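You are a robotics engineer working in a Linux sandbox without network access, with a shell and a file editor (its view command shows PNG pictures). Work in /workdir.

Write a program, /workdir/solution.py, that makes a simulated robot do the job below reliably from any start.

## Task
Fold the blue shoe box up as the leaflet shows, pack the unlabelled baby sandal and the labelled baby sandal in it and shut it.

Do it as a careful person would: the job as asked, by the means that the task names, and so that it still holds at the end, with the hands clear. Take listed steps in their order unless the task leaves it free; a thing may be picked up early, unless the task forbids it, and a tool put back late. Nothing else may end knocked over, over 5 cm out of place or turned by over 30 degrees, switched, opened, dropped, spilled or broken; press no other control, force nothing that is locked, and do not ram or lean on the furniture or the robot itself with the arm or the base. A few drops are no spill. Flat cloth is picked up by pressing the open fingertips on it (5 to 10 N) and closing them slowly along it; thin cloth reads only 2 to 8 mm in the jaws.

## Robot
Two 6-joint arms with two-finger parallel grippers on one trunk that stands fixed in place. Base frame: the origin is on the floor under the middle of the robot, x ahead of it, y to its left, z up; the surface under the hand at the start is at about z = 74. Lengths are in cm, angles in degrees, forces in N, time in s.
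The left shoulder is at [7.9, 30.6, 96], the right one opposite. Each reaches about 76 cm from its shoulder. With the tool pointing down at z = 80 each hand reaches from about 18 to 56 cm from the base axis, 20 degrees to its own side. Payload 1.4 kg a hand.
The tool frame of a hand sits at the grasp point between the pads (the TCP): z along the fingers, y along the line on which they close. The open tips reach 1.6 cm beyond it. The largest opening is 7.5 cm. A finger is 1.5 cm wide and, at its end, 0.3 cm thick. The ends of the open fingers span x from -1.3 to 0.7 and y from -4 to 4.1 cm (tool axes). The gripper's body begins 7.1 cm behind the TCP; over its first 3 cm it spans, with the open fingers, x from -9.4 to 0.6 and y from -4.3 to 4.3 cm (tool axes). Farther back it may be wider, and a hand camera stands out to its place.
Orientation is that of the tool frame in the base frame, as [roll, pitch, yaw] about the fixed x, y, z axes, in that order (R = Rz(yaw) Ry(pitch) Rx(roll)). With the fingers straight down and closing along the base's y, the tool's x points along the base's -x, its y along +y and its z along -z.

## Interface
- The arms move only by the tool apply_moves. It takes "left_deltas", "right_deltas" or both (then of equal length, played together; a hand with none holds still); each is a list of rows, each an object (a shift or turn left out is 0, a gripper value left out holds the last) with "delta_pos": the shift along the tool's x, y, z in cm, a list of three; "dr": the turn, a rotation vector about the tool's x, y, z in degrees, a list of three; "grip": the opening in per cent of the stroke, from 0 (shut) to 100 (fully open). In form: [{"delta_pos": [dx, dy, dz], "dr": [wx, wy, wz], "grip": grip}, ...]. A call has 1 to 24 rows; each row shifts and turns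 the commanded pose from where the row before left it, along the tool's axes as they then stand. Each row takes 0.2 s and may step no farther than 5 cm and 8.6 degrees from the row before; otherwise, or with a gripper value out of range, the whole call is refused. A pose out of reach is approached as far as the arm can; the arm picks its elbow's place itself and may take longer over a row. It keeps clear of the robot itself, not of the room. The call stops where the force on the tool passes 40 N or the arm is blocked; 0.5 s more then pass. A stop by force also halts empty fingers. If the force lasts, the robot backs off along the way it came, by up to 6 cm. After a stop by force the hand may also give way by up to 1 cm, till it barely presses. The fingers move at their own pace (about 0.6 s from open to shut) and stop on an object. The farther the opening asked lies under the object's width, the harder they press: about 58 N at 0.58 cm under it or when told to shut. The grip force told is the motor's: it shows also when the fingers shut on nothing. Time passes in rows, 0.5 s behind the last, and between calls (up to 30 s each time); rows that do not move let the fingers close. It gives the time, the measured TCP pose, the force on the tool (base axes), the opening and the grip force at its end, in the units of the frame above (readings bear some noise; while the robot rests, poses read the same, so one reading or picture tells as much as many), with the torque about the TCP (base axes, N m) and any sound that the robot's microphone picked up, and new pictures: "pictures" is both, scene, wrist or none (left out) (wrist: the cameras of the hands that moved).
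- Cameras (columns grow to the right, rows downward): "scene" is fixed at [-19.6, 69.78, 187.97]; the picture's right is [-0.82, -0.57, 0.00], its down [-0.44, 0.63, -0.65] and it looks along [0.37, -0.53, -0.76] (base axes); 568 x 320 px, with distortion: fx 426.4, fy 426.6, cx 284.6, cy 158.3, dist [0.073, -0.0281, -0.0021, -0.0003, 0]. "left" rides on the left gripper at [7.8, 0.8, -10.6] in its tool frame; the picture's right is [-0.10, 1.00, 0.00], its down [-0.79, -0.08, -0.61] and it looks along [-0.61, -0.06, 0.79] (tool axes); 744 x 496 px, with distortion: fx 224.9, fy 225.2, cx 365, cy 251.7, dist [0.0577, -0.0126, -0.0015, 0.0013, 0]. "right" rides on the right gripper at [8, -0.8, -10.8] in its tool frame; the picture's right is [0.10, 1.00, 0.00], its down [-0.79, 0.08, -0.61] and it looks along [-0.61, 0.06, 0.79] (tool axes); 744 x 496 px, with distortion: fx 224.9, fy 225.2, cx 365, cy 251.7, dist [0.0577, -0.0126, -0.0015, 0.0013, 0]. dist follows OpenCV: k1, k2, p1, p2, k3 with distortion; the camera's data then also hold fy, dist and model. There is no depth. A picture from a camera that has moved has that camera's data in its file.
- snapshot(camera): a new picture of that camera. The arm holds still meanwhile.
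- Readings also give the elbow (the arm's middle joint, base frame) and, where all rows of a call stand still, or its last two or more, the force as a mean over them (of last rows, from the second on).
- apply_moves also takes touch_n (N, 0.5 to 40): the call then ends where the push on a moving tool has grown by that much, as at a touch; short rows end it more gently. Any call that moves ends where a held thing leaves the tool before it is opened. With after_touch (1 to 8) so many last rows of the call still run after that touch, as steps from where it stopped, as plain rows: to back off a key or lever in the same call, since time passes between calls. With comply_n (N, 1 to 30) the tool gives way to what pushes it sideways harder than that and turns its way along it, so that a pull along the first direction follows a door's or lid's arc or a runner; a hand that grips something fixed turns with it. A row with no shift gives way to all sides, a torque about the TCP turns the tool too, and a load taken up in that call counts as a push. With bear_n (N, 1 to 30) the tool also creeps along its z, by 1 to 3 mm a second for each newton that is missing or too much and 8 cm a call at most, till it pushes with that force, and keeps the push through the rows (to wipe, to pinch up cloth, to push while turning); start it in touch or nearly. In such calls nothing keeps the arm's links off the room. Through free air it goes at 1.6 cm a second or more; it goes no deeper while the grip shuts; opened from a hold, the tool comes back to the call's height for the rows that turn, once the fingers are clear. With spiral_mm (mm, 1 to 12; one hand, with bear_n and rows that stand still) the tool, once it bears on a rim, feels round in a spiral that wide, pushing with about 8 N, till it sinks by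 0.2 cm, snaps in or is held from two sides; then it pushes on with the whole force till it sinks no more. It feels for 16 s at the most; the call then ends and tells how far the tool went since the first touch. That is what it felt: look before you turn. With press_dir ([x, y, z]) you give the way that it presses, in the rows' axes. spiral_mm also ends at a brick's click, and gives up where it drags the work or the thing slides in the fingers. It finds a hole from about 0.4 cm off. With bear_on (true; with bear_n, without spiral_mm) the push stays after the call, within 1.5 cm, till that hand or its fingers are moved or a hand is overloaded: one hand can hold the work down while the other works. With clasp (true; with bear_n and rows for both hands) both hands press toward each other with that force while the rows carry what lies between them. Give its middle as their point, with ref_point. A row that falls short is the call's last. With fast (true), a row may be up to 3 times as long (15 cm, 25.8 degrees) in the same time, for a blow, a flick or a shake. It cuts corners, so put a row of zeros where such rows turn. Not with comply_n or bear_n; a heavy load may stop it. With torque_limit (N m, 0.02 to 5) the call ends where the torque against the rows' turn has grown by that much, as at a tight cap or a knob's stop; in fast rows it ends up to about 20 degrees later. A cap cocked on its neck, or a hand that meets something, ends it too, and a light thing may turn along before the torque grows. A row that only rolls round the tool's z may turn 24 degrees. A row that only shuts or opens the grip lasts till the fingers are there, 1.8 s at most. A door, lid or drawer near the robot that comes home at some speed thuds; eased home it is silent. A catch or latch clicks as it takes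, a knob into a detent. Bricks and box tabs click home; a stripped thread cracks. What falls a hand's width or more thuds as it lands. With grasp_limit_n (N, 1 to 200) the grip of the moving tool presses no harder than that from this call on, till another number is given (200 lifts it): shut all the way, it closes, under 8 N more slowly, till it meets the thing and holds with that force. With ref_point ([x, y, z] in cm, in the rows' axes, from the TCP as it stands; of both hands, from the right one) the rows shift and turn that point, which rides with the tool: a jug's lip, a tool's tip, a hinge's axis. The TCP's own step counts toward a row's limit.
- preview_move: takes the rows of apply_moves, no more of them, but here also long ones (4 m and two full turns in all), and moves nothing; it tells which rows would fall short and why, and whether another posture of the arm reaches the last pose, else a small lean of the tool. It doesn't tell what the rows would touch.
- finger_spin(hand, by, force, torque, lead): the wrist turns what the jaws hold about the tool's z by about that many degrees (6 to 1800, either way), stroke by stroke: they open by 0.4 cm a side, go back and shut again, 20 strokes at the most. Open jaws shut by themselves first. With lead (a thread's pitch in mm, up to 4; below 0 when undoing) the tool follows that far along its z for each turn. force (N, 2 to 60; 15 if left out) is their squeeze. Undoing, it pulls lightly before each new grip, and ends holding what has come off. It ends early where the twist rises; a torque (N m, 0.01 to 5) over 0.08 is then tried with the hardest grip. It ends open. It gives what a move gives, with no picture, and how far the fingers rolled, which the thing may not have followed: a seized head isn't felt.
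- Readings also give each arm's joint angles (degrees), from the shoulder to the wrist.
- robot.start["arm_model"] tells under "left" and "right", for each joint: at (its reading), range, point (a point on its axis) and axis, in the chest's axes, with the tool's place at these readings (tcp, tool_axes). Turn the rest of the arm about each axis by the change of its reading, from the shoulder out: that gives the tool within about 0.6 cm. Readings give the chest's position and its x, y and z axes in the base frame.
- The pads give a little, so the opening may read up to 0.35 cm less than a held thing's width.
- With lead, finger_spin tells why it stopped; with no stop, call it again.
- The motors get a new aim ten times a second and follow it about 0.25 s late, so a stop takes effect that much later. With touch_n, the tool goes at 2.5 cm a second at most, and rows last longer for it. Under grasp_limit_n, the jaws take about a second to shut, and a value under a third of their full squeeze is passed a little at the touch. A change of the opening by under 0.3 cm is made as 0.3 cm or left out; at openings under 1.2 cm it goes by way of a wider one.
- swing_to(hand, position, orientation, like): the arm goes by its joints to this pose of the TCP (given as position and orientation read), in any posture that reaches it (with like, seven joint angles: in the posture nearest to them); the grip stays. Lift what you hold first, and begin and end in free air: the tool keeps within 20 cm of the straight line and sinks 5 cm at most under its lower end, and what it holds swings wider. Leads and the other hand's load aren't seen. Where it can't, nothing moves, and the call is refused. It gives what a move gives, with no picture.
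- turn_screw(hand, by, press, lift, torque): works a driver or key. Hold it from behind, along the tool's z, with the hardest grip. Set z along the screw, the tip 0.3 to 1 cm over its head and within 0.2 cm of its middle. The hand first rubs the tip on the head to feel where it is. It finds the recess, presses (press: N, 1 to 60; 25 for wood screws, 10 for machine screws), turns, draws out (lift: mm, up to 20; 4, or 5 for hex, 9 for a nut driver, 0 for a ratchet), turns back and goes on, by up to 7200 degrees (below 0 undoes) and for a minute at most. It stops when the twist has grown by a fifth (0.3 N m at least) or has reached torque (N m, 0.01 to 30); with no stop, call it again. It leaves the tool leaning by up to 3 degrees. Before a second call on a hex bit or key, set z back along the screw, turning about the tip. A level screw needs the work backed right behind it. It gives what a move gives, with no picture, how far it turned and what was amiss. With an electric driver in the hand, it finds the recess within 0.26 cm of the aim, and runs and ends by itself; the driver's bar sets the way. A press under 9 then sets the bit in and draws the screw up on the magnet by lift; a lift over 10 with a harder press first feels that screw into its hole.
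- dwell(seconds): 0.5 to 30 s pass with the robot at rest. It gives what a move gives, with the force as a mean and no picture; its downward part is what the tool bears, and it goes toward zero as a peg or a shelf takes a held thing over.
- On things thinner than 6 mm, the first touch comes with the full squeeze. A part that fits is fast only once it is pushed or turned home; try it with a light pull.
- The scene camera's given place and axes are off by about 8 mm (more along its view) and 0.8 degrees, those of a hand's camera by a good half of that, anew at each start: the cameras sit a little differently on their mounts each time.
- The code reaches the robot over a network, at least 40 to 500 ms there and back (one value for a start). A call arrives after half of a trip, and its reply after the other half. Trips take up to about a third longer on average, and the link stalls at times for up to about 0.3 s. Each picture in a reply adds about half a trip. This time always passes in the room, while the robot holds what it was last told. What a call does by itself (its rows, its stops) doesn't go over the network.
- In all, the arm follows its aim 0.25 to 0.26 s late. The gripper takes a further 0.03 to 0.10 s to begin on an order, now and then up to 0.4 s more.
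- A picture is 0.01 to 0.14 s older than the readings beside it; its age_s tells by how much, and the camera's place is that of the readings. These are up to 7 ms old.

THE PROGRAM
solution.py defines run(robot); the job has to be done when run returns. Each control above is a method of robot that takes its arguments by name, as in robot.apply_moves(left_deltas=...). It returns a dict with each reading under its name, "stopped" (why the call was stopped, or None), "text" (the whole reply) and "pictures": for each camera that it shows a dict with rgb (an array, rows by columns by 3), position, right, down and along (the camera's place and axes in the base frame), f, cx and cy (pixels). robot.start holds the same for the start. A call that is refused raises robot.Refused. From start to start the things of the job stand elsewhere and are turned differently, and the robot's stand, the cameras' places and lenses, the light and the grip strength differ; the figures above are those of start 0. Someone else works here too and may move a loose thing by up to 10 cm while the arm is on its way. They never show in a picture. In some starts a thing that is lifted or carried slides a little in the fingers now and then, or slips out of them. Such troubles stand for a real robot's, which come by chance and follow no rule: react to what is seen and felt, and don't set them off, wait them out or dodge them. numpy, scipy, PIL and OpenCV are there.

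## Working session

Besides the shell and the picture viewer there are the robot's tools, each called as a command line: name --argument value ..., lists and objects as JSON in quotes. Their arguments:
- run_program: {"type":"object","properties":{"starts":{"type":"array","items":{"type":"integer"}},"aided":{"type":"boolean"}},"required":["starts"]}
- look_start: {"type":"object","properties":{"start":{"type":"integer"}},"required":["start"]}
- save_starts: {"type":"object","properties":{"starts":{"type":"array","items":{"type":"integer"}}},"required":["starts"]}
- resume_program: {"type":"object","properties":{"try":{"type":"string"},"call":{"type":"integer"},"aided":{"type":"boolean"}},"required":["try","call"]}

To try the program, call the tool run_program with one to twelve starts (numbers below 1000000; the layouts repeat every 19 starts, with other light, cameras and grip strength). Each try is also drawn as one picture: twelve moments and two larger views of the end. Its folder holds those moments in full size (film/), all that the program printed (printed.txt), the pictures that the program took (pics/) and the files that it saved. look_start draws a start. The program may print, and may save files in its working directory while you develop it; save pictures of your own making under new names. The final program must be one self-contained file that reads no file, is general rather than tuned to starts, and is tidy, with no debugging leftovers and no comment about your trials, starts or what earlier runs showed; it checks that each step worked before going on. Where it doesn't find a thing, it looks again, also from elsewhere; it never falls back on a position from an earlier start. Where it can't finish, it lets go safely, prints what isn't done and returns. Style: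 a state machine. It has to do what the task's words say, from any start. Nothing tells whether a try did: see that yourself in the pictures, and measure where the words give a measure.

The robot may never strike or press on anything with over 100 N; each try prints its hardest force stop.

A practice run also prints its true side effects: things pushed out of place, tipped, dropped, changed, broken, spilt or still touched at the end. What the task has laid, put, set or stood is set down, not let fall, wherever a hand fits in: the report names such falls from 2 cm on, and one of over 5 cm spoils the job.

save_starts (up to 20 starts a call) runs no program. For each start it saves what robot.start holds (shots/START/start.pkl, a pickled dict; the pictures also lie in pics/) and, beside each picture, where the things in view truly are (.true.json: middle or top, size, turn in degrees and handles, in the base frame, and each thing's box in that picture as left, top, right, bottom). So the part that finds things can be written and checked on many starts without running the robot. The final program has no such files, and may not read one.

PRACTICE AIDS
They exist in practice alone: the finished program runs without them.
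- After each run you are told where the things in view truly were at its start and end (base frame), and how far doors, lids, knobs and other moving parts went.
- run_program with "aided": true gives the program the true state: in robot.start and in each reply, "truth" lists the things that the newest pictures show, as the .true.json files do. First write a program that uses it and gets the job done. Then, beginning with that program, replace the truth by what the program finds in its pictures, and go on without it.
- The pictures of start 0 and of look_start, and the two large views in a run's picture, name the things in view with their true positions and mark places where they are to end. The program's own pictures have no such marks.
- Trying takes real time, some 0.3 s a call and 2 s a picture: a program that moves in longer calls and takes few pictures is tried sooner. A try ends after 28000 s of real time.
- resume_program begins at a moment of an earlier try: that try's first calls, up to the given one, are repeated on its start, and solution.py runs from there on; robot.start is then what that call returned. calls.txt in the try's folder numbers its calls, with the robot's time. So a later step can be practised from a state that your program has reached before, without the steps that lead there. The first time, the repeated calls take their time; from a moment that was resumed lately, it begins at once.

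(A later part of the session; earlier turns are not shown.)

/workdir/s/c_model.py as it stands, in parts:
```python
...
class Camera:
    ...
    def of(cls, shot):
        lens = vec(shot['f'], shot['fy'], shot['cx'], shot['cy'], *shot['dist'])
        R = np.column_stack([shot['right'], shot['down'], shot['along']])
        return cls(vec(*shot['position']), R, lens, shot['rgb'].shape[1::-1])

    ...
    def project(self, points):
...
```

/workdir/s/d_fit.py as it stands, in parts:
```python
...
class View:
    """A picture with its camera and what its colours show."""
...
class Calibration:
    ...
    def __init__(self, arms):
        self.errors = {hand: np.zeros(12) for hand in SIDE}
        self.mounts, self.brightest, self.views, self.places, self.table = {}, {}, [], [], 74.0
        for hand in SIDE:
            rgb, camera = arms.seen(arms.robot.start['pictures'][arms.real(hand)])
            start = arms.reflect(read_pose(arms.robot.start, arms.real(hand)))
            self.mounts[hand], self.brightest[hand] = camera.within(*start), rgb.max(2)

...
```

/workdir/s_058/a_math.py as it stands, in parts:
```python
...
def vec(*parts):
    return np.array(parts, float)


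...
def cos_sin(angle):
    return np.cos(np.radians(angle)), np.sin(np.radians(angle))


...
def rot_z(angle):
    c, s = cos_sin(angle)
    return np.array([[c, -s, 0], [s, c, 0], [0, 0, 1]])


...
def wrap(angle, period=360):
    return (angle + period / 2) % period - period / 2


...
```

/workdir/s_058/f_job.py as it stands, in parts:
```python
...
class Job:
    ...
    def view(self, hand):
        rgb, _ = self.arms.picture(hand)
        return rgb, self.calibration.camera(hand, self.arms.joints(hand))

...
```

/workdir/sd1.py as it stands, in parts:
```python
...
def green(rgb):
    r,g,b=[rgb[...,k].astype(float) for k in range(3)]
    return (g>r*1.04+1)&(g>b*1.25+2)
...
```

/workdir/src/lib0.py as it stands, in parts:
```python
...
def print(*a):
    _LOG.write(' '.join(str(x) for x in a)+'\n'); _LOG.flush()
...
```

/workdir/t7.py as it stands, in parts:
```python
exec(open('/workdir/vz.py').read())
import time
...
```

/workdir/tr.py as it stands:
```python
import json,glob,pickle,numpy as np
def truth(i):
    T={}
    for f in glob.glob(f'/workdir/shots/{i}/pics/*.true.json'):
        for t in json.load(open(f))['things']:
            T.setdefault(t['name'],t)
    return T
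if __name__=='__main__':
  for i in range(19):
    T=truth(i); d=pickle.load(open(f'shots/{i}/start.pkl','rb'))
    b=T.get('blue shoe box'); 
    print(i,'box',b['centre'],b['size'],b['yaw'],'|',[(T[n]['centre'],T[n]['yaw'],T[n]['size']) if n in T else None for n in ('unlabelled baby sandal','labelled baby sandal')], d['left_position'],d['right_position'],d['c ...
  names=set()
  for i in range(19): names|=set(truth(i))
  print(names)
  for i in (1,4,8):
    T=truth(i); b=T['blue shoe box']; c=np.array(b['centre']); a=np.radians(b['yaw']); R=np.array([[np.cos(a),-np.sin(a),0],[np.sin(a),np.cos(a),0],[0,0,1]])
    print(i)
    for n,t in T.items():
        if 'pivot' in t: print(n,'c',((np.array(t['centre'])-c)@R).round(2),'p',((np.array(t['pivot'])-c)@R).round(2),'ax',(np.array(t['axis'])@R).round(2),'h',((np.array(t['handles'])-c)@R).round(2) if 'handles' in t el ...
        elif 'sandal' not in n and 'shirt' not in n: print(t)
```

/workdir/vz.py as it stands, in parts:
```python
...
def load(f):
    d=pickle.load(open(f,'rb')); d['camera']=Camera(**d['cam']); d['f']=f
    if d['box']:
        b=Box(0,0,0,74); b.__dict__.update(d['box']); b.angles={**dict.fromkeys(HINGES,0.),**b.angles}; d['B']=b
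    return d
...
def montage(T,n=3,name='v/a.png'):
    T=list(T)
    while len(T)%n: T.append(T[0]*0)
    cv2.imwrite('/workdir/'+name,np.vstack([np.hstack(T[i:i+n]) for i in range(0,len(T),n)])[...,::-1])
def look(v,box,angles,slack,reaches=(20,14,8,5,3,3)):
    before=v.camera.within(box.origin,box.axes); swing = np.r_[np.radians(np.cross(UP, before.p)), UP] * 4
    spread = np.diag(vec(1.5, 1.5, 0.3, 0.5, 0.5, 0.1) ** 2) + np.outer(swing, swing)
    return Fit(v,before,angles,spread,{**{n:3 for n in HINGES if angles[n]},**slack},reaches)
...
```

```bash
cd /workdir && cat > s/e_sandal.py <<'E'

# ---------------------------------------------------------------- seeing the sandals

def stadium(half_length, radius, height):
    c, s = cos_sin(np.arange(7.5, 360, 15))
    return np.column_stack([np.sign(c) * (half_length - radius) + radius * c, radius * s,
                            np.full(len(c), height)])


SANDAL = np.vstack([stadium(6.7, 2.8, 0.3), stadium(6.7, 2.8, 1.6), stadium(5.6, 2, 4.3)])


class Sandal(NamedTuple):
    """The spot under a sandal's middle, the heading of its length, and how much of it shows."""
    p: np.ndarray
    heading: float
    area: float

    def spine(self):
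        return self.p + np.outer(np.linspace(-4, 4, 5), rot_z(self.heading)[:, 0])


def on_level(camera, pixels, z):
    rays = camera.rays(pixels)
    return camera.p + rays * ((z - camera.p[2]) / np.minimum(rays[:, 2:], -0.05))


def see_sandals(view, table):
    """The sandals in a view, each fitted to the outline of a green patch."""
    camera, found = view.camera, []
    mask = cv2.morphologyEx(view.green.astype(np.uint8), cv2.MORPH_OPEN, np.ones((2, 2)))
    count, labels = cv2.connectedComponents(cv2.dilate(mask, np.ones((7, 7))))
    ways = np.column_stack(cos_sin(np.arange(0, 360, 15)))
    for label in range(1, count):
        pixels = np.argwhere((labels == label) & (mask > 0))[:, ::-1]
        if len(pixels) < 40:
            continue
        pixels = cv2.convexHull(pixels)[:, 0]
        rim = np.float32(on_level(camera, pixels, table + 2.5)[:, :2])
        (x, y), (a, b), heading = cv2.minAreaRect(rim)
        area = cv2.contourArea(rim)
        if not (25 < area < 260 and 12 < x < 78 and abs(y) < 75):
            continue
        extents = (pixels @ ways.T).max(0)

        def misses(place):
            shape = vec(*place[:2], table) + SANDAL @ rot_z(place[2]).T
            return (camera.project(shape) @ ways.T).max(0) - extents

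        place = least_squares(misses, (x, y, heading + 90 * (b > a)), loss='soft_l1', f_scale=3).x
        found.append(Sandal(vec(*place[:2], table), place[2], area))
    return found
E
python3 - <<'E'
exec(open('/workdir/vz.py').read())
from tr import truth
def rep(S,T):
    o=[]
    for s in S:
        c=[(np.linalg.norm(s.p[:2]-t['centre'][:2]),n) for n,t in T.items() if 'sandal' in n]; t=T[min(c)[1]]
        e=rot_z(-t['yaw'])@(s.p-t['centre']); o.append('%s(%.1f %.1f %.0f a%.0f)'%(min(c)[1][0],e[0],e[1],wrap(s.heading-t['yaw']-90,180),s.area))
    return ' '.join(o)
for s in range(19):
    S=pickle.load(open(f'shots/{s}/start.pkl','rb')); T=truth(s)
    print(s,*[n[0]+':'+rep(see_sandals(View(sh['rgb'],Camera.of(sh)),74),T) for n,sh in S['pictures'].items()],sep=' | ')
M=[]
for f in sorted(glob.glob('runs/05[45]*/view*.pkl')):
    d=load(f); v=View(d['rgb'],d['camera']); print(f[5:8],f[-7:-4],d['pose'][d['hand']][0],rep(see_sandals(v,74),d['things']))
    im=d['rgb'].copy(); im[~v.green]//=3; M.append(cv2.resize(im,(372,248)))
montage(M[:20],5)
E
```

```text
0 | s:l(-0.7 -0.1 3 a90) u(-0.2 0.2 -3 a71) | r:l(-0.1 -0.1 9 a82) | l:u(-0.8 -0.1 -1 a74)
1 | s:l(-0.7 1.1 2 a79) | r:l(0.6 3.8 -4 a97) u(1.8 -1.0 -3 a112) | l:u(0.6 0.4 -1 a97)
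2 | s:u(-2.1 -3.3 -85 a77) l(1.3 -0.7 1 a73) | r:l(-24.1 15.4 22 a28) l(-1.3 -0.8 6 a93) u(1.9 -3.6 -1 a204) | l:
3 | s:l(-0.1 0.1 2 a86) | r:l(16.1 12.9 58 a102) l(-2.2 0.0 0 a126) u(2.2 -0.3 -1 a102) | l:u(1.3 -27.7 -11 a199) u(0.8 -0.8 1 a87)
4 | s:l(-0.3 0.5 0 a96) | r:l(35.3 17.1 4 a34) l(-0.3 3.0 -33 a73) u(7.6 -8.1 87 a100) | l:u(1.0 0.9 -4 a87)
5 | s:l(1.5 -0.7 -7 a81) u(0.0 2.8 -6 a99) | r:l(-0.7 3.8 -17 a39) | l:u(0.9 0.1 -8 a78)
6 | s:l(0.6 0.6 -1 a76) | r:l(-0.3 0.3 -3 a76) u(3.0 3.9 -5 a118) | l:u(-0.1 1.1 -18 a77)
7 | s:l(-1.4 -2.7 2 a76) | r:l(-0.1 2.3 0 a96) | l:u(1.8 0.7 -2 a73)
8 | s:u(1.4 0.2 -6 a94) l(-0.2 -0.2 1 a72) | r:l(-28.9 -11.5 39 a25) l(-2.2 0.2 6 a84) u(6.3 -3.7 48 a129) | l:u(2.3 -0.4 -9 a53)
9 | s:l(1.7 0.4 -5 a91) | r:l(-0.2 -0.4 -0 a106) u(-0.1 -4.5 -4 a80) | l:u(-1.1 3.1 12 a101)
10 | s:u(-0.6 -1.2 5 a103) l(-0.8 -0.2 1 a89) | r:l(-1.3 0.1 -1 a82) u(-3.3 -4.6 21 a170) | l:u(-0.8 1.7 -3 a93)
11 | s:l(-1.8 -0.9 2 a94) u(-0.1 3.7 -6 a55) | r:l(-27.0 8.3 -21 a70) l(-0.8 1.1 4 a98) u(-0.0 0.2 5 a172) | l:
12 | s:l(-2.3 1.2 4 a92) u(29.0 -39.5 82 a141) | r:l(0.2 -2.2 12 a111) | l:u(8.4 -28.4 78 a40) u(-1.2 1.5 -16 a59) l(-1.2 4.5 55 a55)
13 | s:l(2.2 2.4 0 a71) u(-1.1 0.1 -5 a94) | r:l(0.2 -1.0 -2 a91) | l:u(1.9 0.5 -9 a83)
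14 | s:u(-0.1 -1.7 -9 a114) l(-13.0 31.1 -22 a62) l(0.5 1.6 7 a89) | r:l(1.3 -0.2 1 a100) u(-2.1 -2.8 -6 a175) | l:u(36.3 -14.2 -51 a28) u(-1.1 0.0 -0 a79)
15 | s:l(0.8 -0.2 -3 a84) u(-0.9 -0.6 2 a71) | r:l(0.6 -0.7 3 a82) | l:u(-0.9 0.9 2 a74)
16 | s:l(-0.3 0.7 0 a98) | r:l(-0.2 1.9 0 a79) u(1.4 2.3 -7 a122) | l:u(-0.9 1.0 -3 a92)
17 | s:u(0.2 0.2 54 a84) l(-1.3 -0.3 -2 a80) | r:l(-1.1 1.2 7 a91) u(-8.2 5.0 74 a53) | l:l(-1.4 -2.8 -22 a121) u(-1.3 1.9 -15 a126)
18 | s:u(0.4 -0.1 -4 a100) l(-0.4 2.0 -11 a55) | r:l(-0.1 -0.3 4 a68) | l:u(-2.2 1.8 4 a80) l(7.0 17.0 -61 a33)
054 036 [31.1 37.5 87.2] u(-0.8 -1.0 -5 a77)
054 037 [29.5 45.5 92. ] u(-1.0 -1.1 -1 a70)
054 038 [31.2 37.6 85.3] u(-0.5 -0.9 -4 a78)
054 039 [31.2 37.6 85.1] u(-0.7 -1.4 0 a68)
054 040 [33.5 34.3 82.3] u(-0.6 -0.5 -7 a78)
054 041 [ 30.5 -47.1  87.2] l(-0.4 -0.2 -3 a83)
054 042 [ 33.6 -54.3  92.1] l(0.2 -0.1 -0 a78)
054 043 [ 30.4 -47.2  85.6] l(0.0 0.0 3 a81) u(-5.0 5.8 56 a103)
054 044 [ 30.5 -47.1  85.5] l(-0.1 -0.4 -3 a75)
054 045 [ 26.7 -45.7  82.5] l(-0.3 -0.1 -0 a93)
055 036 [ 30.5 -47.1  84.8] l(-0.1 0.1 3 a81) u(-4.9 6.1 58 a102)
055 037 [ 33.3 -45.4  80.3] l(-0.3 0.5 -5 a92)
055 038 [ 33.1 -45.3  82.9] l(-0.2 0.3 3 a80) u(-9.2 8.5 65 a60)
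055 039 [ 30.8 -45.6  80.2] l(-0.5 0.1 -5 a94) u(-7.8 6.4 53 a185)
055 040 [ 30.6 -45.6  83.1] l(-0.2 0.3 2 a82) u(-6.6 4.5 28 a246)
055 041 [ 30.2 -45.   78.9] l(-0.4 0.1 1 a95)
055 042 [ 30.4 -45.1  81.6] l(-0.2 0.2 3 a82)
055 043 [ 28.2 -45.9  80.3] l(-0.2 -0.4 1 a93)
055 044 [ 28.1 -45.9  83.1] l(-0.2 0.2 3 a84)
055 045 [ 26.2 -46.8  79.6] l(0.2 -0.5 6 a55)
055 046 [ 26.  -46.8  82.3] l(-0.2 0.1 2 a88)
055 047 [ 31.3 -43.1  81.4] l(-0.2 0.4 2 a85)
055 048 [ 31.2 -43.1  84.1] l(-0.2 0.2 2 a79)
```

View /workdir/v/a.png

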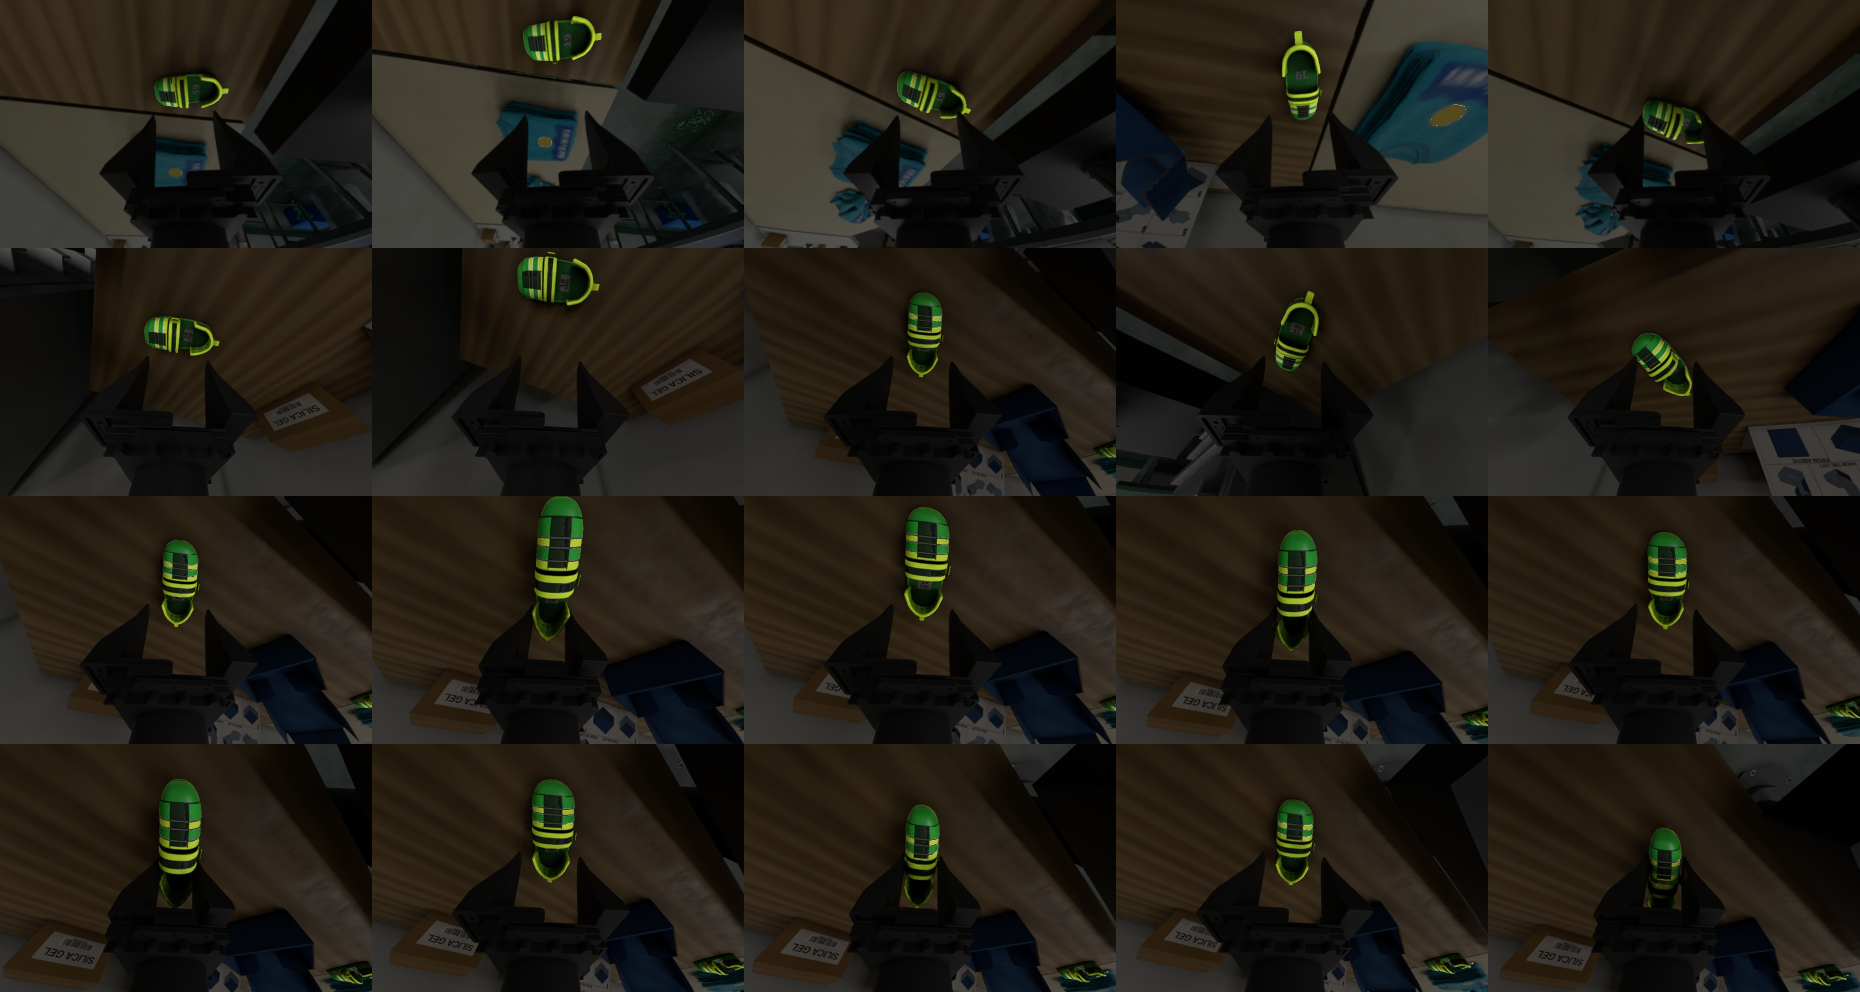

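```bash
cd /workdir && cat > t8.py <<'E'
exec(open('/workdir/vz.py').read())
import copy
rng=np.random.default_rng(0); R=[]
for f in sorted(glob.glob('runs/046*/view*.pkl')+glob.glob('runs/05[137]*/view*.pkl')+glob.glob('runs/058*/view04[12].pkl')):
    d=load(f)
    if not d['box']: continue
    v=View(d['rgb'],d['camera']); A={**d['B'].angles}; A={k:(round(a/5)*5 if abs(a)>3 else 0) for k,a in A.items()}; sl={'back wall':5} if A['back wall'] else {}
    f0=look(v,d['B'],A,sl); o=[]
    for m in (2,2,4,4,7,7,10,10):
        b=copy.deepcopy(d['B']); b.origin[:2]+=m*vec(*cos_sin(rng.uniform(0,360))); b.yaw+=rng.normal()*m*.7
        g=look(v,b,A,sl); e=np.linalg.norm(g.camera.p-f0.camera.p)
        o.append('.' if e<1 else '%d/%d'%(g.count,getattr(g,'wrong',0)))
    print(f[5:8],f[-7:-4],'%d/%d e%.2f'%(f0.count,f0.wrong,f0.error),'|',*o)
E
python3 t8.py
```

```text
046 008 142/2 e0.48 | . . . . 42/96 87/80 26/161 33/137
046 009 150/9 e0.29 | . . . . 23/160 24/149 23/152 43/114
046 010 247/3 e0.56 | . . . . 42/210 22/226 19/174 240/32
046 011 102/1 e0.53 | . . 24/104 . 1/81 58/45 2/66 11/104
046 012 172/31 e0.86 | . . . . 123/35 123/37 56/196 13/198
046 013 285/5 e0.52 | . . 104/115 . 72/297 . 83/277 39/320
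046 014 158/25 e0.35 | . . . . . . . 21/155
046 015 241/23 e0.43 | . . 60/170 . . 23/237 223/70 24/210
046 016 122/2 e0.61 | . . 24/137 . 23/137 24/123 . 22/141
046 017 96/45 e0.78 | . 98/16 22/110 102/12 17/146 47/43 0/192 1/238
046 018 289/22 e0.63 | . . . . 39/329 54/258 61/207 41/299
046 019 215/41 e0.68 | . . . 134/173 110/154 50/257 28/270 108/182
046 020 153/8 e0.82 | . . 42/238 44/243 59/112 35/139 7/173 28/330
046 021 147/22 e0.63 | . . 12/154 . 13/169 15/167 0/174 7/172
046 022 148/1 e0.53 | . . . . . 31/187 20/139 0/117
046 023 169/5 e0.79 | . . . . . 45/99 3/215 12/140
046 024 348/11 e0.63 | . . . . 25/325 90/237 19/169 128/189
046 025 213/37 e0.78 | . . . . 38/109 45/274 19/283 14/126
046 026 56/0 e0.99 | . . 23/33 24/32 0/48 8/95 0/108 0/54
046 027 188/3 e0.88 | . . . 106/86 130/144 0/115 113/155 13/149
046 028 244/10 e0.84 | . . 116/160 153/57 53/173 87/210 67/106 2/258
051 028 119/1 e0.58 | . . 51/77 37/85 0/135 12/112 0/134 0/236
051 029 226/5 e0.79 | . . . . 139/123 69/126 36/269 43/142
053 028 329/3 e0.91 | . . . . 89/304 126/110 107/229 156/311
053 029 180/33 e0.81 | 163/189 . 71/174 . 34/227 94/268 35/225 .
053 030 203/159 e0.60 | . . . . 77/259 79/441 75/291 56/247
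053 031 390/24 e0.76 | . . . . 92/445 52/349 91/281 109/331
053 032 351/83 e0.77 | . 347/95 . . 255/149 293/253 169/183 12/228
053 033 424/25 e0.75 | . . . . 251/328 . 82/342 314/248
053 034 148/60 e0.72 | . 161/48 87/91 65/195 183/323 52/242 161/38 162/42
053 035 311/16 e0.56 | . . 93/214 101/179 22/164 18/155 6/259 7/215
057 036 363/4 e0.82 | . . 164/258 164/259 102/168 159/285 0/130 26/323
057 037 223/69 e0.86 | . . . . 72/220 50/88 43/289 67/254
057 038 213/77 e0.94 | . . . . . 76/256 0/127 20/429
057 039 175/13 e0.77 | . . 57/68 . 36/211 69/248 9/339 10/226
057 040 173/12 e0.74 | . . . 34/194 53/67 24/127 48/132 34/234
058 041 183/25 e1.05 | . . . 37/178 0/222 15/81 71/212 38/263
058 042 465/31 e0.57 | . . . 128/306 197/198 138/292 64/368 69/279
```

```bash
cd /workdir && grep -E "pried|lifted|roll|CHECK" runs/046*/log.txt runs/048*/log.txt | sed -E 's/ (NS|FS|NFE|FFE|NBE|FBE)=-?[0-9]+//g' | cut -c5-170 | tail -28; grep -E '##|KEY' runs/051*/log.txt | sed -E 's/ (NS|FS|NFE|FFE|NBE|FBE)=-?[0-9]+//g'| cut -c1-150
```

```text
/046_start15/log.txt:## roll 55 50 460.0 tip (-1.0 -11.7 10.0) lag (-0.1 0.5 0.3) w 5.22 (38.0 -12.6 -2.0 0.0) IW=11 WT=66 FW=40
/046_start15/log.txt:## roll 67 50 461.2 tip (-1.0 -9.7 10.1) lag (-0.0 0.5 0.4) w 5.22 (38.0 -12.6 -2.0 0.0) IW=11 WT=70 FW=50
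/046_start15/log.txt:## roll 76 50 462.4 tip (-1.0 -8.0 10.1) lag (-0.0 0.5 0.3) w 5.22 (38.0 -12.6 -2.0 0.0) IW=10 WT=70 FW=60
/046_start15/log.txt:## roll 80 55 463.5 tip (-1.0 -6.8 9.9) lag (-0.0 0.4 0.0) w 5.22 (38.0 -12.6 -2.0 0.0) IW=9 WT=70 FW=68
/046_start15/log.txt:## roll 81 67 464.7 tip (-1.0 -5.6 9.2) lag (-0.0 0.2 -0.2) w 5.22 (38.0 -12.6 -2.0 0.0) IW=9 WT=74 FW=75
/046_start15/log.txt:## roll 82 80 465.9 tip (-1.0 -4.8 8.3) lag (-0.0 0.1 -0.4) w 5.24 (38.0 -12.6 -2.0 0.0) IW=10 WT=78 FW=79
/046_start15/log.txt:## roll 83 92 467.1 tip (-1.0 -3.8 7.5) lag (-0.1 -0.4 -0.7) w 5.24 (38.0 -12.6 -2.0 0.0) IW=13 WT=77 FW=87
/046_start15/log.txt:## roll 85 104 468.2 tip (-1.0 -3.6 7.3) lag (-0.0 -0.3 -1.7) w 5.22 (38.0 -12.6 -2.0 0.0) IW=12 WT=78 FW=90
/046_start15/log.txt:## roll 86 116 469.4 tip (-0.9 -3.7 7.2) lag (-0.1 -0.3 -2.7) w 5.22 (38.0 -12.6 -2.0 0.0) IW=11 WT=79 FW=90
/046_start15/log.txt:## roll 87 128 470.6 tip (-0.9 -3.7 7.2) lag (-0.1 -0.7 -3.8) w 5.22 (38.0 -12.6 -2.0 0.0) IW=11 WT=80 FW=90
/046_start15/log.txt:## roll 88 140 471.8 tip (-0.9 -4.8 6.9) lag (-0.1 -0.3 -4.4) w 5.24 (38.0 -12.6 -2.0 0.0) IW=9 WT=93 FW=79
/046_start15/log.txt:CHECKPOINT front 483.9
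/048_start15/log.txt:## lifted 458.2 tip (-1.3 -16.8 9.0) lag (0.1 0.6 0.4) w 0.0 (38.0 -12.6 -2.0 0.0) IW=12 WT=37 FW=25
/048_start15/log.txt:## roll 48 35 459.4 tip (-1.2 -14.1 9.9) lag (0.1 0.6 0.3) w 1.98 (38.0 -12.6 -2.0 0.0) IW=13 WT=51 FW=33
/048_start15/log.txt:## roll 60 35 460.6 tip (-1.3 -11.8 10.8) lag (0.2 0.4 0.3) w 3.98 (38.0 -12.6 -2.0 0.0) IW=12 WT=52 FW=47
/048_start15/log.txt:## roll 72 35 461.8 tip (-1.2 -9.4 11.2) lag (0.2 0.3 0.2) w 5.96 (38.0 -12.6 -2.0 0.0) IW=11 WT=52 FW=61
/048_start15/log.txt:## roll 82 35 463.0 tip (-1.3 -7.3 11.3) lag (0.2 0.3 0.1) w 7.48 (38.0 -12.6 -2.0 0.0) IW=10 WT=50 FW=73
/048_start15/log.txt:## roll 87 43 464.1 tip (-1.2 -5.6 11.0) lag (0.2 0.3 -0.2) w 7.48 (38.0 -12.6 -2.0 0.0) IW=9 WT=47 FW=84
/048_start15/log.txt:## roll 87 55 465.3 tip (-1.2 -4.8 10.2) lag (0.1 -0.1 -0.5) w 7.48 (38.0 -12.6 -2.0 0.0) IW=10 WT=53 FW=86
/048_start15/log.txt:## roll 87 68 466.6 tip (-1.1 -4.3 9.2) lag (0.0 -0.2 -0.6) w 7.48 (38.0 -12.6 -2.0 0.0) IW=12 WT=61 FW=88
/048_start15/log.txt:## roll 87 80 467.8 tip (-1.2 -4.0 8.4) lag (0.0 -0.3 -0.7) w 7.48 (38.0 -12.6 -2.0 0.0) IW=18 WT=64 FW=88
/048_start15/log.txt:## roll 87 92 468.9 tip (-1.1 -3.9 7.4) lag (-0.0 -0.4 -0.8) w 7.48 (38.0 -12.6 -2.0 0.0) IW=32 WT=61 FW=89
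/048_start15/log.txt:## roll 87 104 470.1 tip (-1.1 -3.8 6.5) lag (-0.0 -0.4 -0.9) w 6.8 (38.0 -12.6 -2.0 0.0) IW=43 WT=60 FW=90
/048_start15/log.txt:## roll 87 116 471.8 tip (-1.1 -4.1 5.4) lag (-0.0 -0.3 -0.7) w 5.8 (38.0 -12.6 -2.0 0.0) IW=52 WT=65 FW=88
/048_start15/log.txt:## roll 88 128 473.0 tip (-1.1 -4.3 4.2) lag (0.1 -0.3 -0.5) w 5.0 (38.0 -12.6 -2.0 0.0) IW=63 WT=65 FW=88
/048_start15/log.txt:## roll 88 140 474.2 tip (-1.1 -5.0 3.5) lag (0.1 -0.1 -0.4) w 4.2 (38.0 -12.6 -2.0 0.0) IW=73 WT=66 FW=88
/048_start15/log.txt:## roll 89 152 475.9 tip (-1.2 -6.0 2.7) lag (0.2 0.3 -0.3) w 3.18 (38.0 -12.6 -2.0 0.0) IW=86 WT=67 FW=89
/048_start15/log.txt:CHECKPOINT rolled 475.9
## z3.0 f1 g3.0 t0 {} 477.4 tip (-1.1 -7.9 2.8) lag (0.3 -0.2 0.1) w 2.9 (38.0 -12.6 -2.0 0.0) IW=88 WT=67 FW=89
## z3.5 f0 g3.0 t-20 {} 479.4 tip (-3.9 -7.7 3.4) lag (-1.5 -0.4 0.1) w 2.9 (38.0 -12.6 -2.0 0.0) IW=90 WT=64 FW=89
## z3.5 f0 g1.5 t-20 {} 481.7 tip (-4.2 -8.3 3.3) lag (-1.2 0.2 0.2) w 1.36 (38.0 -12.6 -2.0 0.0) IW=105 WT=68 FW=90
## z2.7 f0 g1.5 t-20 {} 483.2 tip (-4.4 -8.3 3.1) lag (-1.0 0.2 -0.4) w 1.36 (38.0 -12.6 -2.0 0.0) IW=106 WT=67 FW=90
## z2.0 f2 g1.5 t-20 {} 485.1 tip (-4.6 -8.3 2.4) lag (-0.4 0.2 -0.9) w 1.36 (38.0 -12.6 -2.0 0.0) IW=106 WT=68 FW=90
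## z1.7 f8 g1.5 t-20 {} 486.6 tip (-4.3 -8.3 2.2) lag (0.5 0.3 -2.4) w 1.36 (38.0 -12.6 -2.0 0.0) IW=101 WT=73 FW=90
## z1.7 f14 g1.5 t-20 {} 488.2 tip (-4.3 -8.3 2.1) lag (1.6 0.3 -3.7) w 1.36 (38.0 -12.6 -2.0 0.0) IW=101 WT=73 FW=90
## z1.7 f14 g0.0 t-20 {'grasp_limit_n': 20} 489.8 tip (-4.3 -8.5 2.1) lag (1.6 0.5 -3.7) w 1.1 (38.0 -12.6 -2.0 0.0) IW=105 WT=71 FW=90
## z1.7 f14 g0.0 t-20 {'grasp_limit_n': 40} 491.4 tip (-4.3 -8.6 2.1) lag (1.6 0.6 -3.6) w 0.76 (38.0 -12.6 -2.0 0.0) IW=108 WT=72 FW=90
## z1.7 f14 g0.0 t-20 {'grasp_limit_n': 6} 493.0 tip (-4.3 -8.6 2.0) lag (1.6 0.6 -3.6) w 0.8 (38.0 -12.6 -2.0 0.0) IW=106 WT=74 FW=90
## z1.7 f24 g0.0 t-20 {'grasp_limit_n': 6} 494.5 tip (-4.1 -8.6 1.8) lag (3.4 0.7 -5.5) w 0.8 (38.0 -12.6 -2.0 0.0) IW=100 WT=81 FW=90
!! KEY 496.3 heard click, click
## z1.7 f24 g2.0 t-20 {'grasp_limit_n': 200} 496.3 tip (-3.8 -8.9 1.5) lag (3.1 1.0 -5.2) w 1.96 (38.0 -12.6 -2.0 0.0) IW=90 WT=89 FW=90
## z1.7 f10 g2.0 t-20 {} 497.9 tip (-4.0 -8.8 1.7) lag (0.6 0.8 -2.4) w 1.98 (38.1 -12.6 -2.0 0.0) IW=90 WT=90 FW=90
## z3.0 f0 g4.0 t-20 {} 499.4 tip (-5.5 -8.2 2.7) lag (0.1 0.2 0.3) w 3.98 (38.1 -12.6 -2.0 0.0) IW=90 WT=90 FW=90
## z9.0 f0 g4.0 t-10 {} 501.2 tip (-5.1 -7.9 8.8) lag (-0.3 -0.1 0.2) w 3.98 (38.1 -12.6 -2.0 0.0) IW=90 WT=90 FW=90
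## end 501.2 (38.1 -12.6 -2.0 0.0) IW=90 WT=90 FW=90
## released 509.9 (38.1 -12.6 -2.0 0.0) IW=90 WT=90 FW=90
## top 2 517.1 tip (0.1 -8.7 7.2) lag (-0.5 -0.3 -0.8) w 7.48 (38.1 -12.6 -2.0 0.0) IW=90 WT=90 FW=90
## top 6 518.7 tip (0.1 -8.8 7.2) lag (-1.1 -0.6 -1.5) w 7.48 (38.1 -12.6 -2.0 0.0) IW=90 WT=90 FW=90
## top 10 520.3 tip (0.0 -8.8 7.1) lag (-1.8 -1.1 -2.2) w 7.48 (38.1 -12.6 -2.0 0.0) IW=90 WT=90 FW=90
## top 16 521.9 tip (-0.0 -8.7 7.1) lag (-2.8 -1.7 -3.1) w 7.48 (38.1 -12.6 -2.0 0.0) IW=90 WT=90 FW=90
## top 22 523.5 tip (-0.2 -8.7 6.9) lag (-3.7 -2.4 -3.9) w 7.46 (38.1 -12.6 -2.0 0.0) IW=90 WT=90 FW=90
## top 28 525.0 tip (-0.4 -8.9 6.6) lag (-4.7 -2.9 -4.5) w 7.46 (38.1 -12.6 -2.0 0.0) IW=90 WT=90 FW=90
## off 527.2 tip (0.1 -8.6 11.5) lag (-0.1 -0.2 0.3) w 7.48 (38.0 -12.6 -2.0 0.0) IW=90 WT=90 FW=90
```

```bash
cd /workdir && grep -E "pried|pushed|lifted|CHECK|broken|half|pressed|creased|swung|pinched" runs/046*/log.txt | sed -E 's/ (NS|FS|NFE|FFE|NBE|FBE)=(8[2-9]|9[0-2])//g' | cut -c1-150 | head -40; grep -E "pried|pushed|broken" runs/045*/log.txt | cut -c1-150; grep -vE '^(look|!!)' runs/053*/log.txt | sed -E 's/ (NS|FS|NFE|FFE|NBE|FBE|IW|WT|FW)=(8[2-9]|9[0-2])//g' | cut -c1-150
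```

```text
## half 164.4 tip (-13.5 -3.8 3.2) lag (5.5 0.9 1.0) w 7.5 (39.9 -12.4 1.0 0.0) NS=37
## pressed 167.8 tip (-4.5 -3.9 2.9) lag (1.5 -0.3 -1.1) w 2.98 (40.0 -12.4 1.0 0.0) NFE=-13 NS=143 NBE=-13
## creased 178.6 tip (-4.4 -3.9 2.8) lag (1.4 -0.3 -0.9) w 2.96 (40.0 -12.4 1.0 0.0) NFE=-20 NS=146 NBE=-20
## pinched 209.0 tip (-8.4 4.8 4.3) lag (-0.6 0.2 -0.2) w 0.16 (40.0 -12.4 2.0 0.0) NFE=-6 NBE=-6
## swung 223.1 tip (-2.8 4.9 15.1) lag (-0.3 0.1 0.9) w 0.16 (42.1 -12.4 2.0 40.0) L=6 NFE=-6 NS=60 BW=14 NBE=-6 FS=40
## broken 237.8 (40.0 -12.4 2.0 0.0) NFE=-6 NBE=-6 FS=8
CHECKPOINT ajar_far_side 237.8
## half 257.6 tip (13.2 -4.1 3.7) lag (-5.3 -0.3 -1.3) w 7.5 (39.8 -12.5 1.0 0.0) NFE=-6 NBE=-6 FS=44
## pressed 261.0 tip (4.6 -4.1 2.6) lag (-6.7 -1.2 -2.9) w 3.06 (39.8 -12.5 1.0 0.0) NFE=-6 FFE=-17 NBE=-6 FBE=-17 FS=145
## creased 271.7 tip (4.5 -4.1 2.4) lag (-6.6 -1.3 -2.7) w 3.08 (39.8 -12.5 1.0 0.0) NFE=-6 FFE=-29 NBE=-6 FBE=-29 FS=149
CHECKPOINT up_far_side 286.0
CHECKPOINT sides 286.0
## pinched 299.8 tip (-8.4 -12.6 4.4) lag (0.6 0.2 0.0) w 0.16 (39.8 -12.5 1.0 0.0) NFE=14 FFE=-13 NBE=-6 FBE=-13
## swung 316.2 tip (-7.0 -5.6 4.7) lag (0.3 -0.0 -0.3) w 0.16 (39.8 -12.5 1.0 2.0) NFE=145 FFE=-13 NBE=-6 FBE=-13
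## pinched 329.2 tip (7.8 -12.2 4.2) lag (0.0 -0.2 0.2) w 0.16 (39.7 -12.5 1.0 0.0) FFE=16 NBE=-6 FBE=-13
## swung 345.6 tip (6.0 -5.7 4.7) lag (0.7 0.1 -0.3) w 0.18 (39.4 -12.5 0.0 1.0) FFE=139 NBE=-6 FBE=-13
## pinched 358.8 tip (6.5 11.7 4.0) lag (0.5 0.7 0.2) w 0.32 (37.5 -12.8 -3.0 0.0) NBE=-6 FBE=17
## swung 375.1 tip (6.1 5.5 4.3) lag (0.6 0.1 0.1) w 0.16 (37.9 -12.6 -2.0 3.0) BW=3 NBE=-6 FBE=148
## pinched 387.6 tip (-8.2 12.5 4.4) lag (0.4 -0.1 -0.1) w 0.16 (38.0 -12.7 -2.0 0.0) NBE=15
## swung 404.0 tip (-7.2 5.9 4.4) lag (0.5 -0.3 -0.0) w 0.16 (38.0 -12.7 -2.0 0.0) NBE=145
CHECKPOINT ears 416.8
## pushed 0.11 436.4 tip (-0.2 -22.9 0.1) lag (-0.9 2.9 -0.5) w 0.0 (38.0 -12.7 -2.0 0.0)
## pried 438.4 tip (-0.2 -22.6 1.9) lag (-0.3 2.7 0.1) w 0.0 (38.0 -12.7 -2.0 0.0) IW=5 WT=6 FW=3
## pried 441.1 tip (-0.3 -19.2 7.6) lag (-0.1 1.4 0.1) w 0.0 (38.0 -12.6 -2.0 0.0) IW=15 WT=35 FW=12
## pried True 448.3 (38.0 -12.6 -2.0 0.0) WT=11
CHECKPOINT ajar_front 452.3
## lifted 457.7 tip (-1.0 -16.2 7.5) lag (-0.3 0.9 0.4) w 0.0 (38.0 -12.6 -2.0 0.0) IW=12 WT=60 FW=11
## pinched 481.3 tip (-0.9 -8.4 6.9) lag (-0.0 0.6 -4.6) w 0.0 (38.0 -12.6 -2.0 0.0) IW=5 WT=95 FW=80
CHECKPOINT front 483.9
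## pushed -0.03 85.6 tip (15.1 -3.8 0.2) lag (-5.4 -0.5 -2.7) w 0.0 (39.9 -12.4 1.0 0.0) 
## pried 87.6 tip (14.8 -3.9 3.4) lag (-4.2 -0.0 -1.1) w 0.0 (39.9 -12.4 1.0 6.0) NS=6 BW=2 FS=4
## pried 90.3 tip (6.5 -4.1 12.0) lag (-0.0 -0.1 0.3) w 0.0 (39.9 -12.4 1.0 0.0) 
## broken 101.6 (39.9 -12.4 1.0 0.0) NS=2
## pushed -0.03 120.6 tip (15.1 -3.7 0.2) lag (-6.3 -0.6 -2.8) w 0.0 (39.9 -12.4 1.0 0.0) 
## pried 122.6 tip (14.8 -3.8 3.5) lag (-5.1 -0.1 -1.5) w 0.0 (39.9 -12.4 1.0 7.0) NS=7 BW=2 FS=4
## pried 125.3 tip (10.4 -3.7 14.0) lag (-4.8 -0.6 -2.1) w 0.0 (38.5 -12.4 1.0 33.0) NW=4 NS=33 BW=11 FS=10
## broken 141.9 (39.9 -12.4 1.0 0.0) NS=10
## broken 238.3 (40.0 -12.5 2.0 0.0) NFE=-9 NS=83 NBE=-9 FS=9
## pushed 0.09 402.4 tip (-0.2 -22.8 0.1) lag (-0.9 2.8 -0.5) w 0.0 (37.8 -12.6 -2.0 0.0) NFE=78 FFE=76 NS=86 NBE=79 FBE=81 FS=83
## pried 404.4 tip (-0.3 -22.6 2.0) lag (-0.2 2.6 0.1) w 0.0 (37.8 -12.6 -2.0 0.0) IW=6 NFE=78 WT=6 FW=3 FFE=76 NS=86 NBE=79 FBE=81 FS=83
## pried 407.1 tip (-0.4 -19.2 7.7) lag (-0.1 1.3 0.0) w 0.0 (37.8 -12.6 -2.0 0.0) IW=15 NFE=78 WT=32 FW=15 FFE=76 NS=86 NBE=79 FBE=81 FS=83
## pried True 414.2 (37.8 -12.6 -2.0 0.0) NFE=78 WT=12 FFE=76 NS=86 NBE=79 FBE=81 FS=83
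## turned 518.9 tip (0.1 -10.1 3.5) lag (-0.6 -0.9 -1.8) w 0.7 (38.6 -12.8 -5.0 18.0) BW=-4
## turned 526.8 tip (0.0 -8.8 3.6) lag (-0.3 -0.3 -1.6) w 0.7 (38.9 -12.3 -6.0 0.0) L=10 BW=-4
## back up 542.5 tip (-2.0 7.4 27.2) lag (-0.5 -0.6 -0.2) w 0.16 (38.8 -12.2 -5.0 0.0) FL=-5 L=8 BW=88
## back down 545.5 tip (-2.1 31.0 16.2) lag (-0.4 -0.3 0.1) w 0.16 (38.9 -12.1 -6.0 0.0) FL=-3 BW=88
## back left 547.8 tip (-5.5 35.8 19.9) lag (-0.1 0.1 0.4) w 2.96 (38.9 -12.1 -6.0 0.0) BW=29
CHECKPOINT back 547.8
## turned 554.4 tip (0.3 -10.2 3.7) lag (-0.3 -0.4 -2.5) w 0.72 (41.1 -17.4 24.0 17.0) BW=28
## pinched 561.5 tip (12.5 22.7 18.9) lag (-0.3 -0.2 0.1) w 0.16 (41.2 -17.4 24.0 17.0) L=-7 BW=34
## swung 579.1 tip (5.4 21.4 20.7) lag (-0.5 -0.4 -0.2) w 0.16 (41.5 -17.2 22.0 17.0) FWi=145 BW=26
## pinched 597.8 tip (-12.1 22.9 18.5) lag (-0.1 -0.0 -0.1) w 0.16 (41.3 -17.3 23.0 17.0) L=3 FWi=86 BW=28
## swung 615.4 tip (-4.6 21.1 20.0) lag (-0.3 0.4 -0.0) w 0.16 (41.0 -17.2 24.0 19.0) L=-3 NW=145 FWi=86 BW=25
CHECKPOINT wings 623.9
## turned 628.3 tip (0.1 -8.9 3.6) lag (-0.3 -0.4 -1.4) w 0.72 (38.9 -12.3 -20.0 0.0) NW=86 FWi=86 BW=24
## pinched 635.5 tip (-2.5 34.0 10.5) lag (0.0 -0.2 0.5) w 0.16 (38.9 -12.3 -20.0 0.0) NW=86 FWi=86 BW=24
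## swung 646.4 tip (-2.4 27.0 14.1) lag (-0.1 -0.3 -0.1) w 0.16 (38.8 -12.2 -20.0 0.0) FL=118 L=2 NW=86 FWi=86 BW=24
## end 654.0 (38.9 -12.2 -20.0 0.0) FL=67 NW=86 FWi=86 BW=27
CHECKPOINT flap 654.0
```

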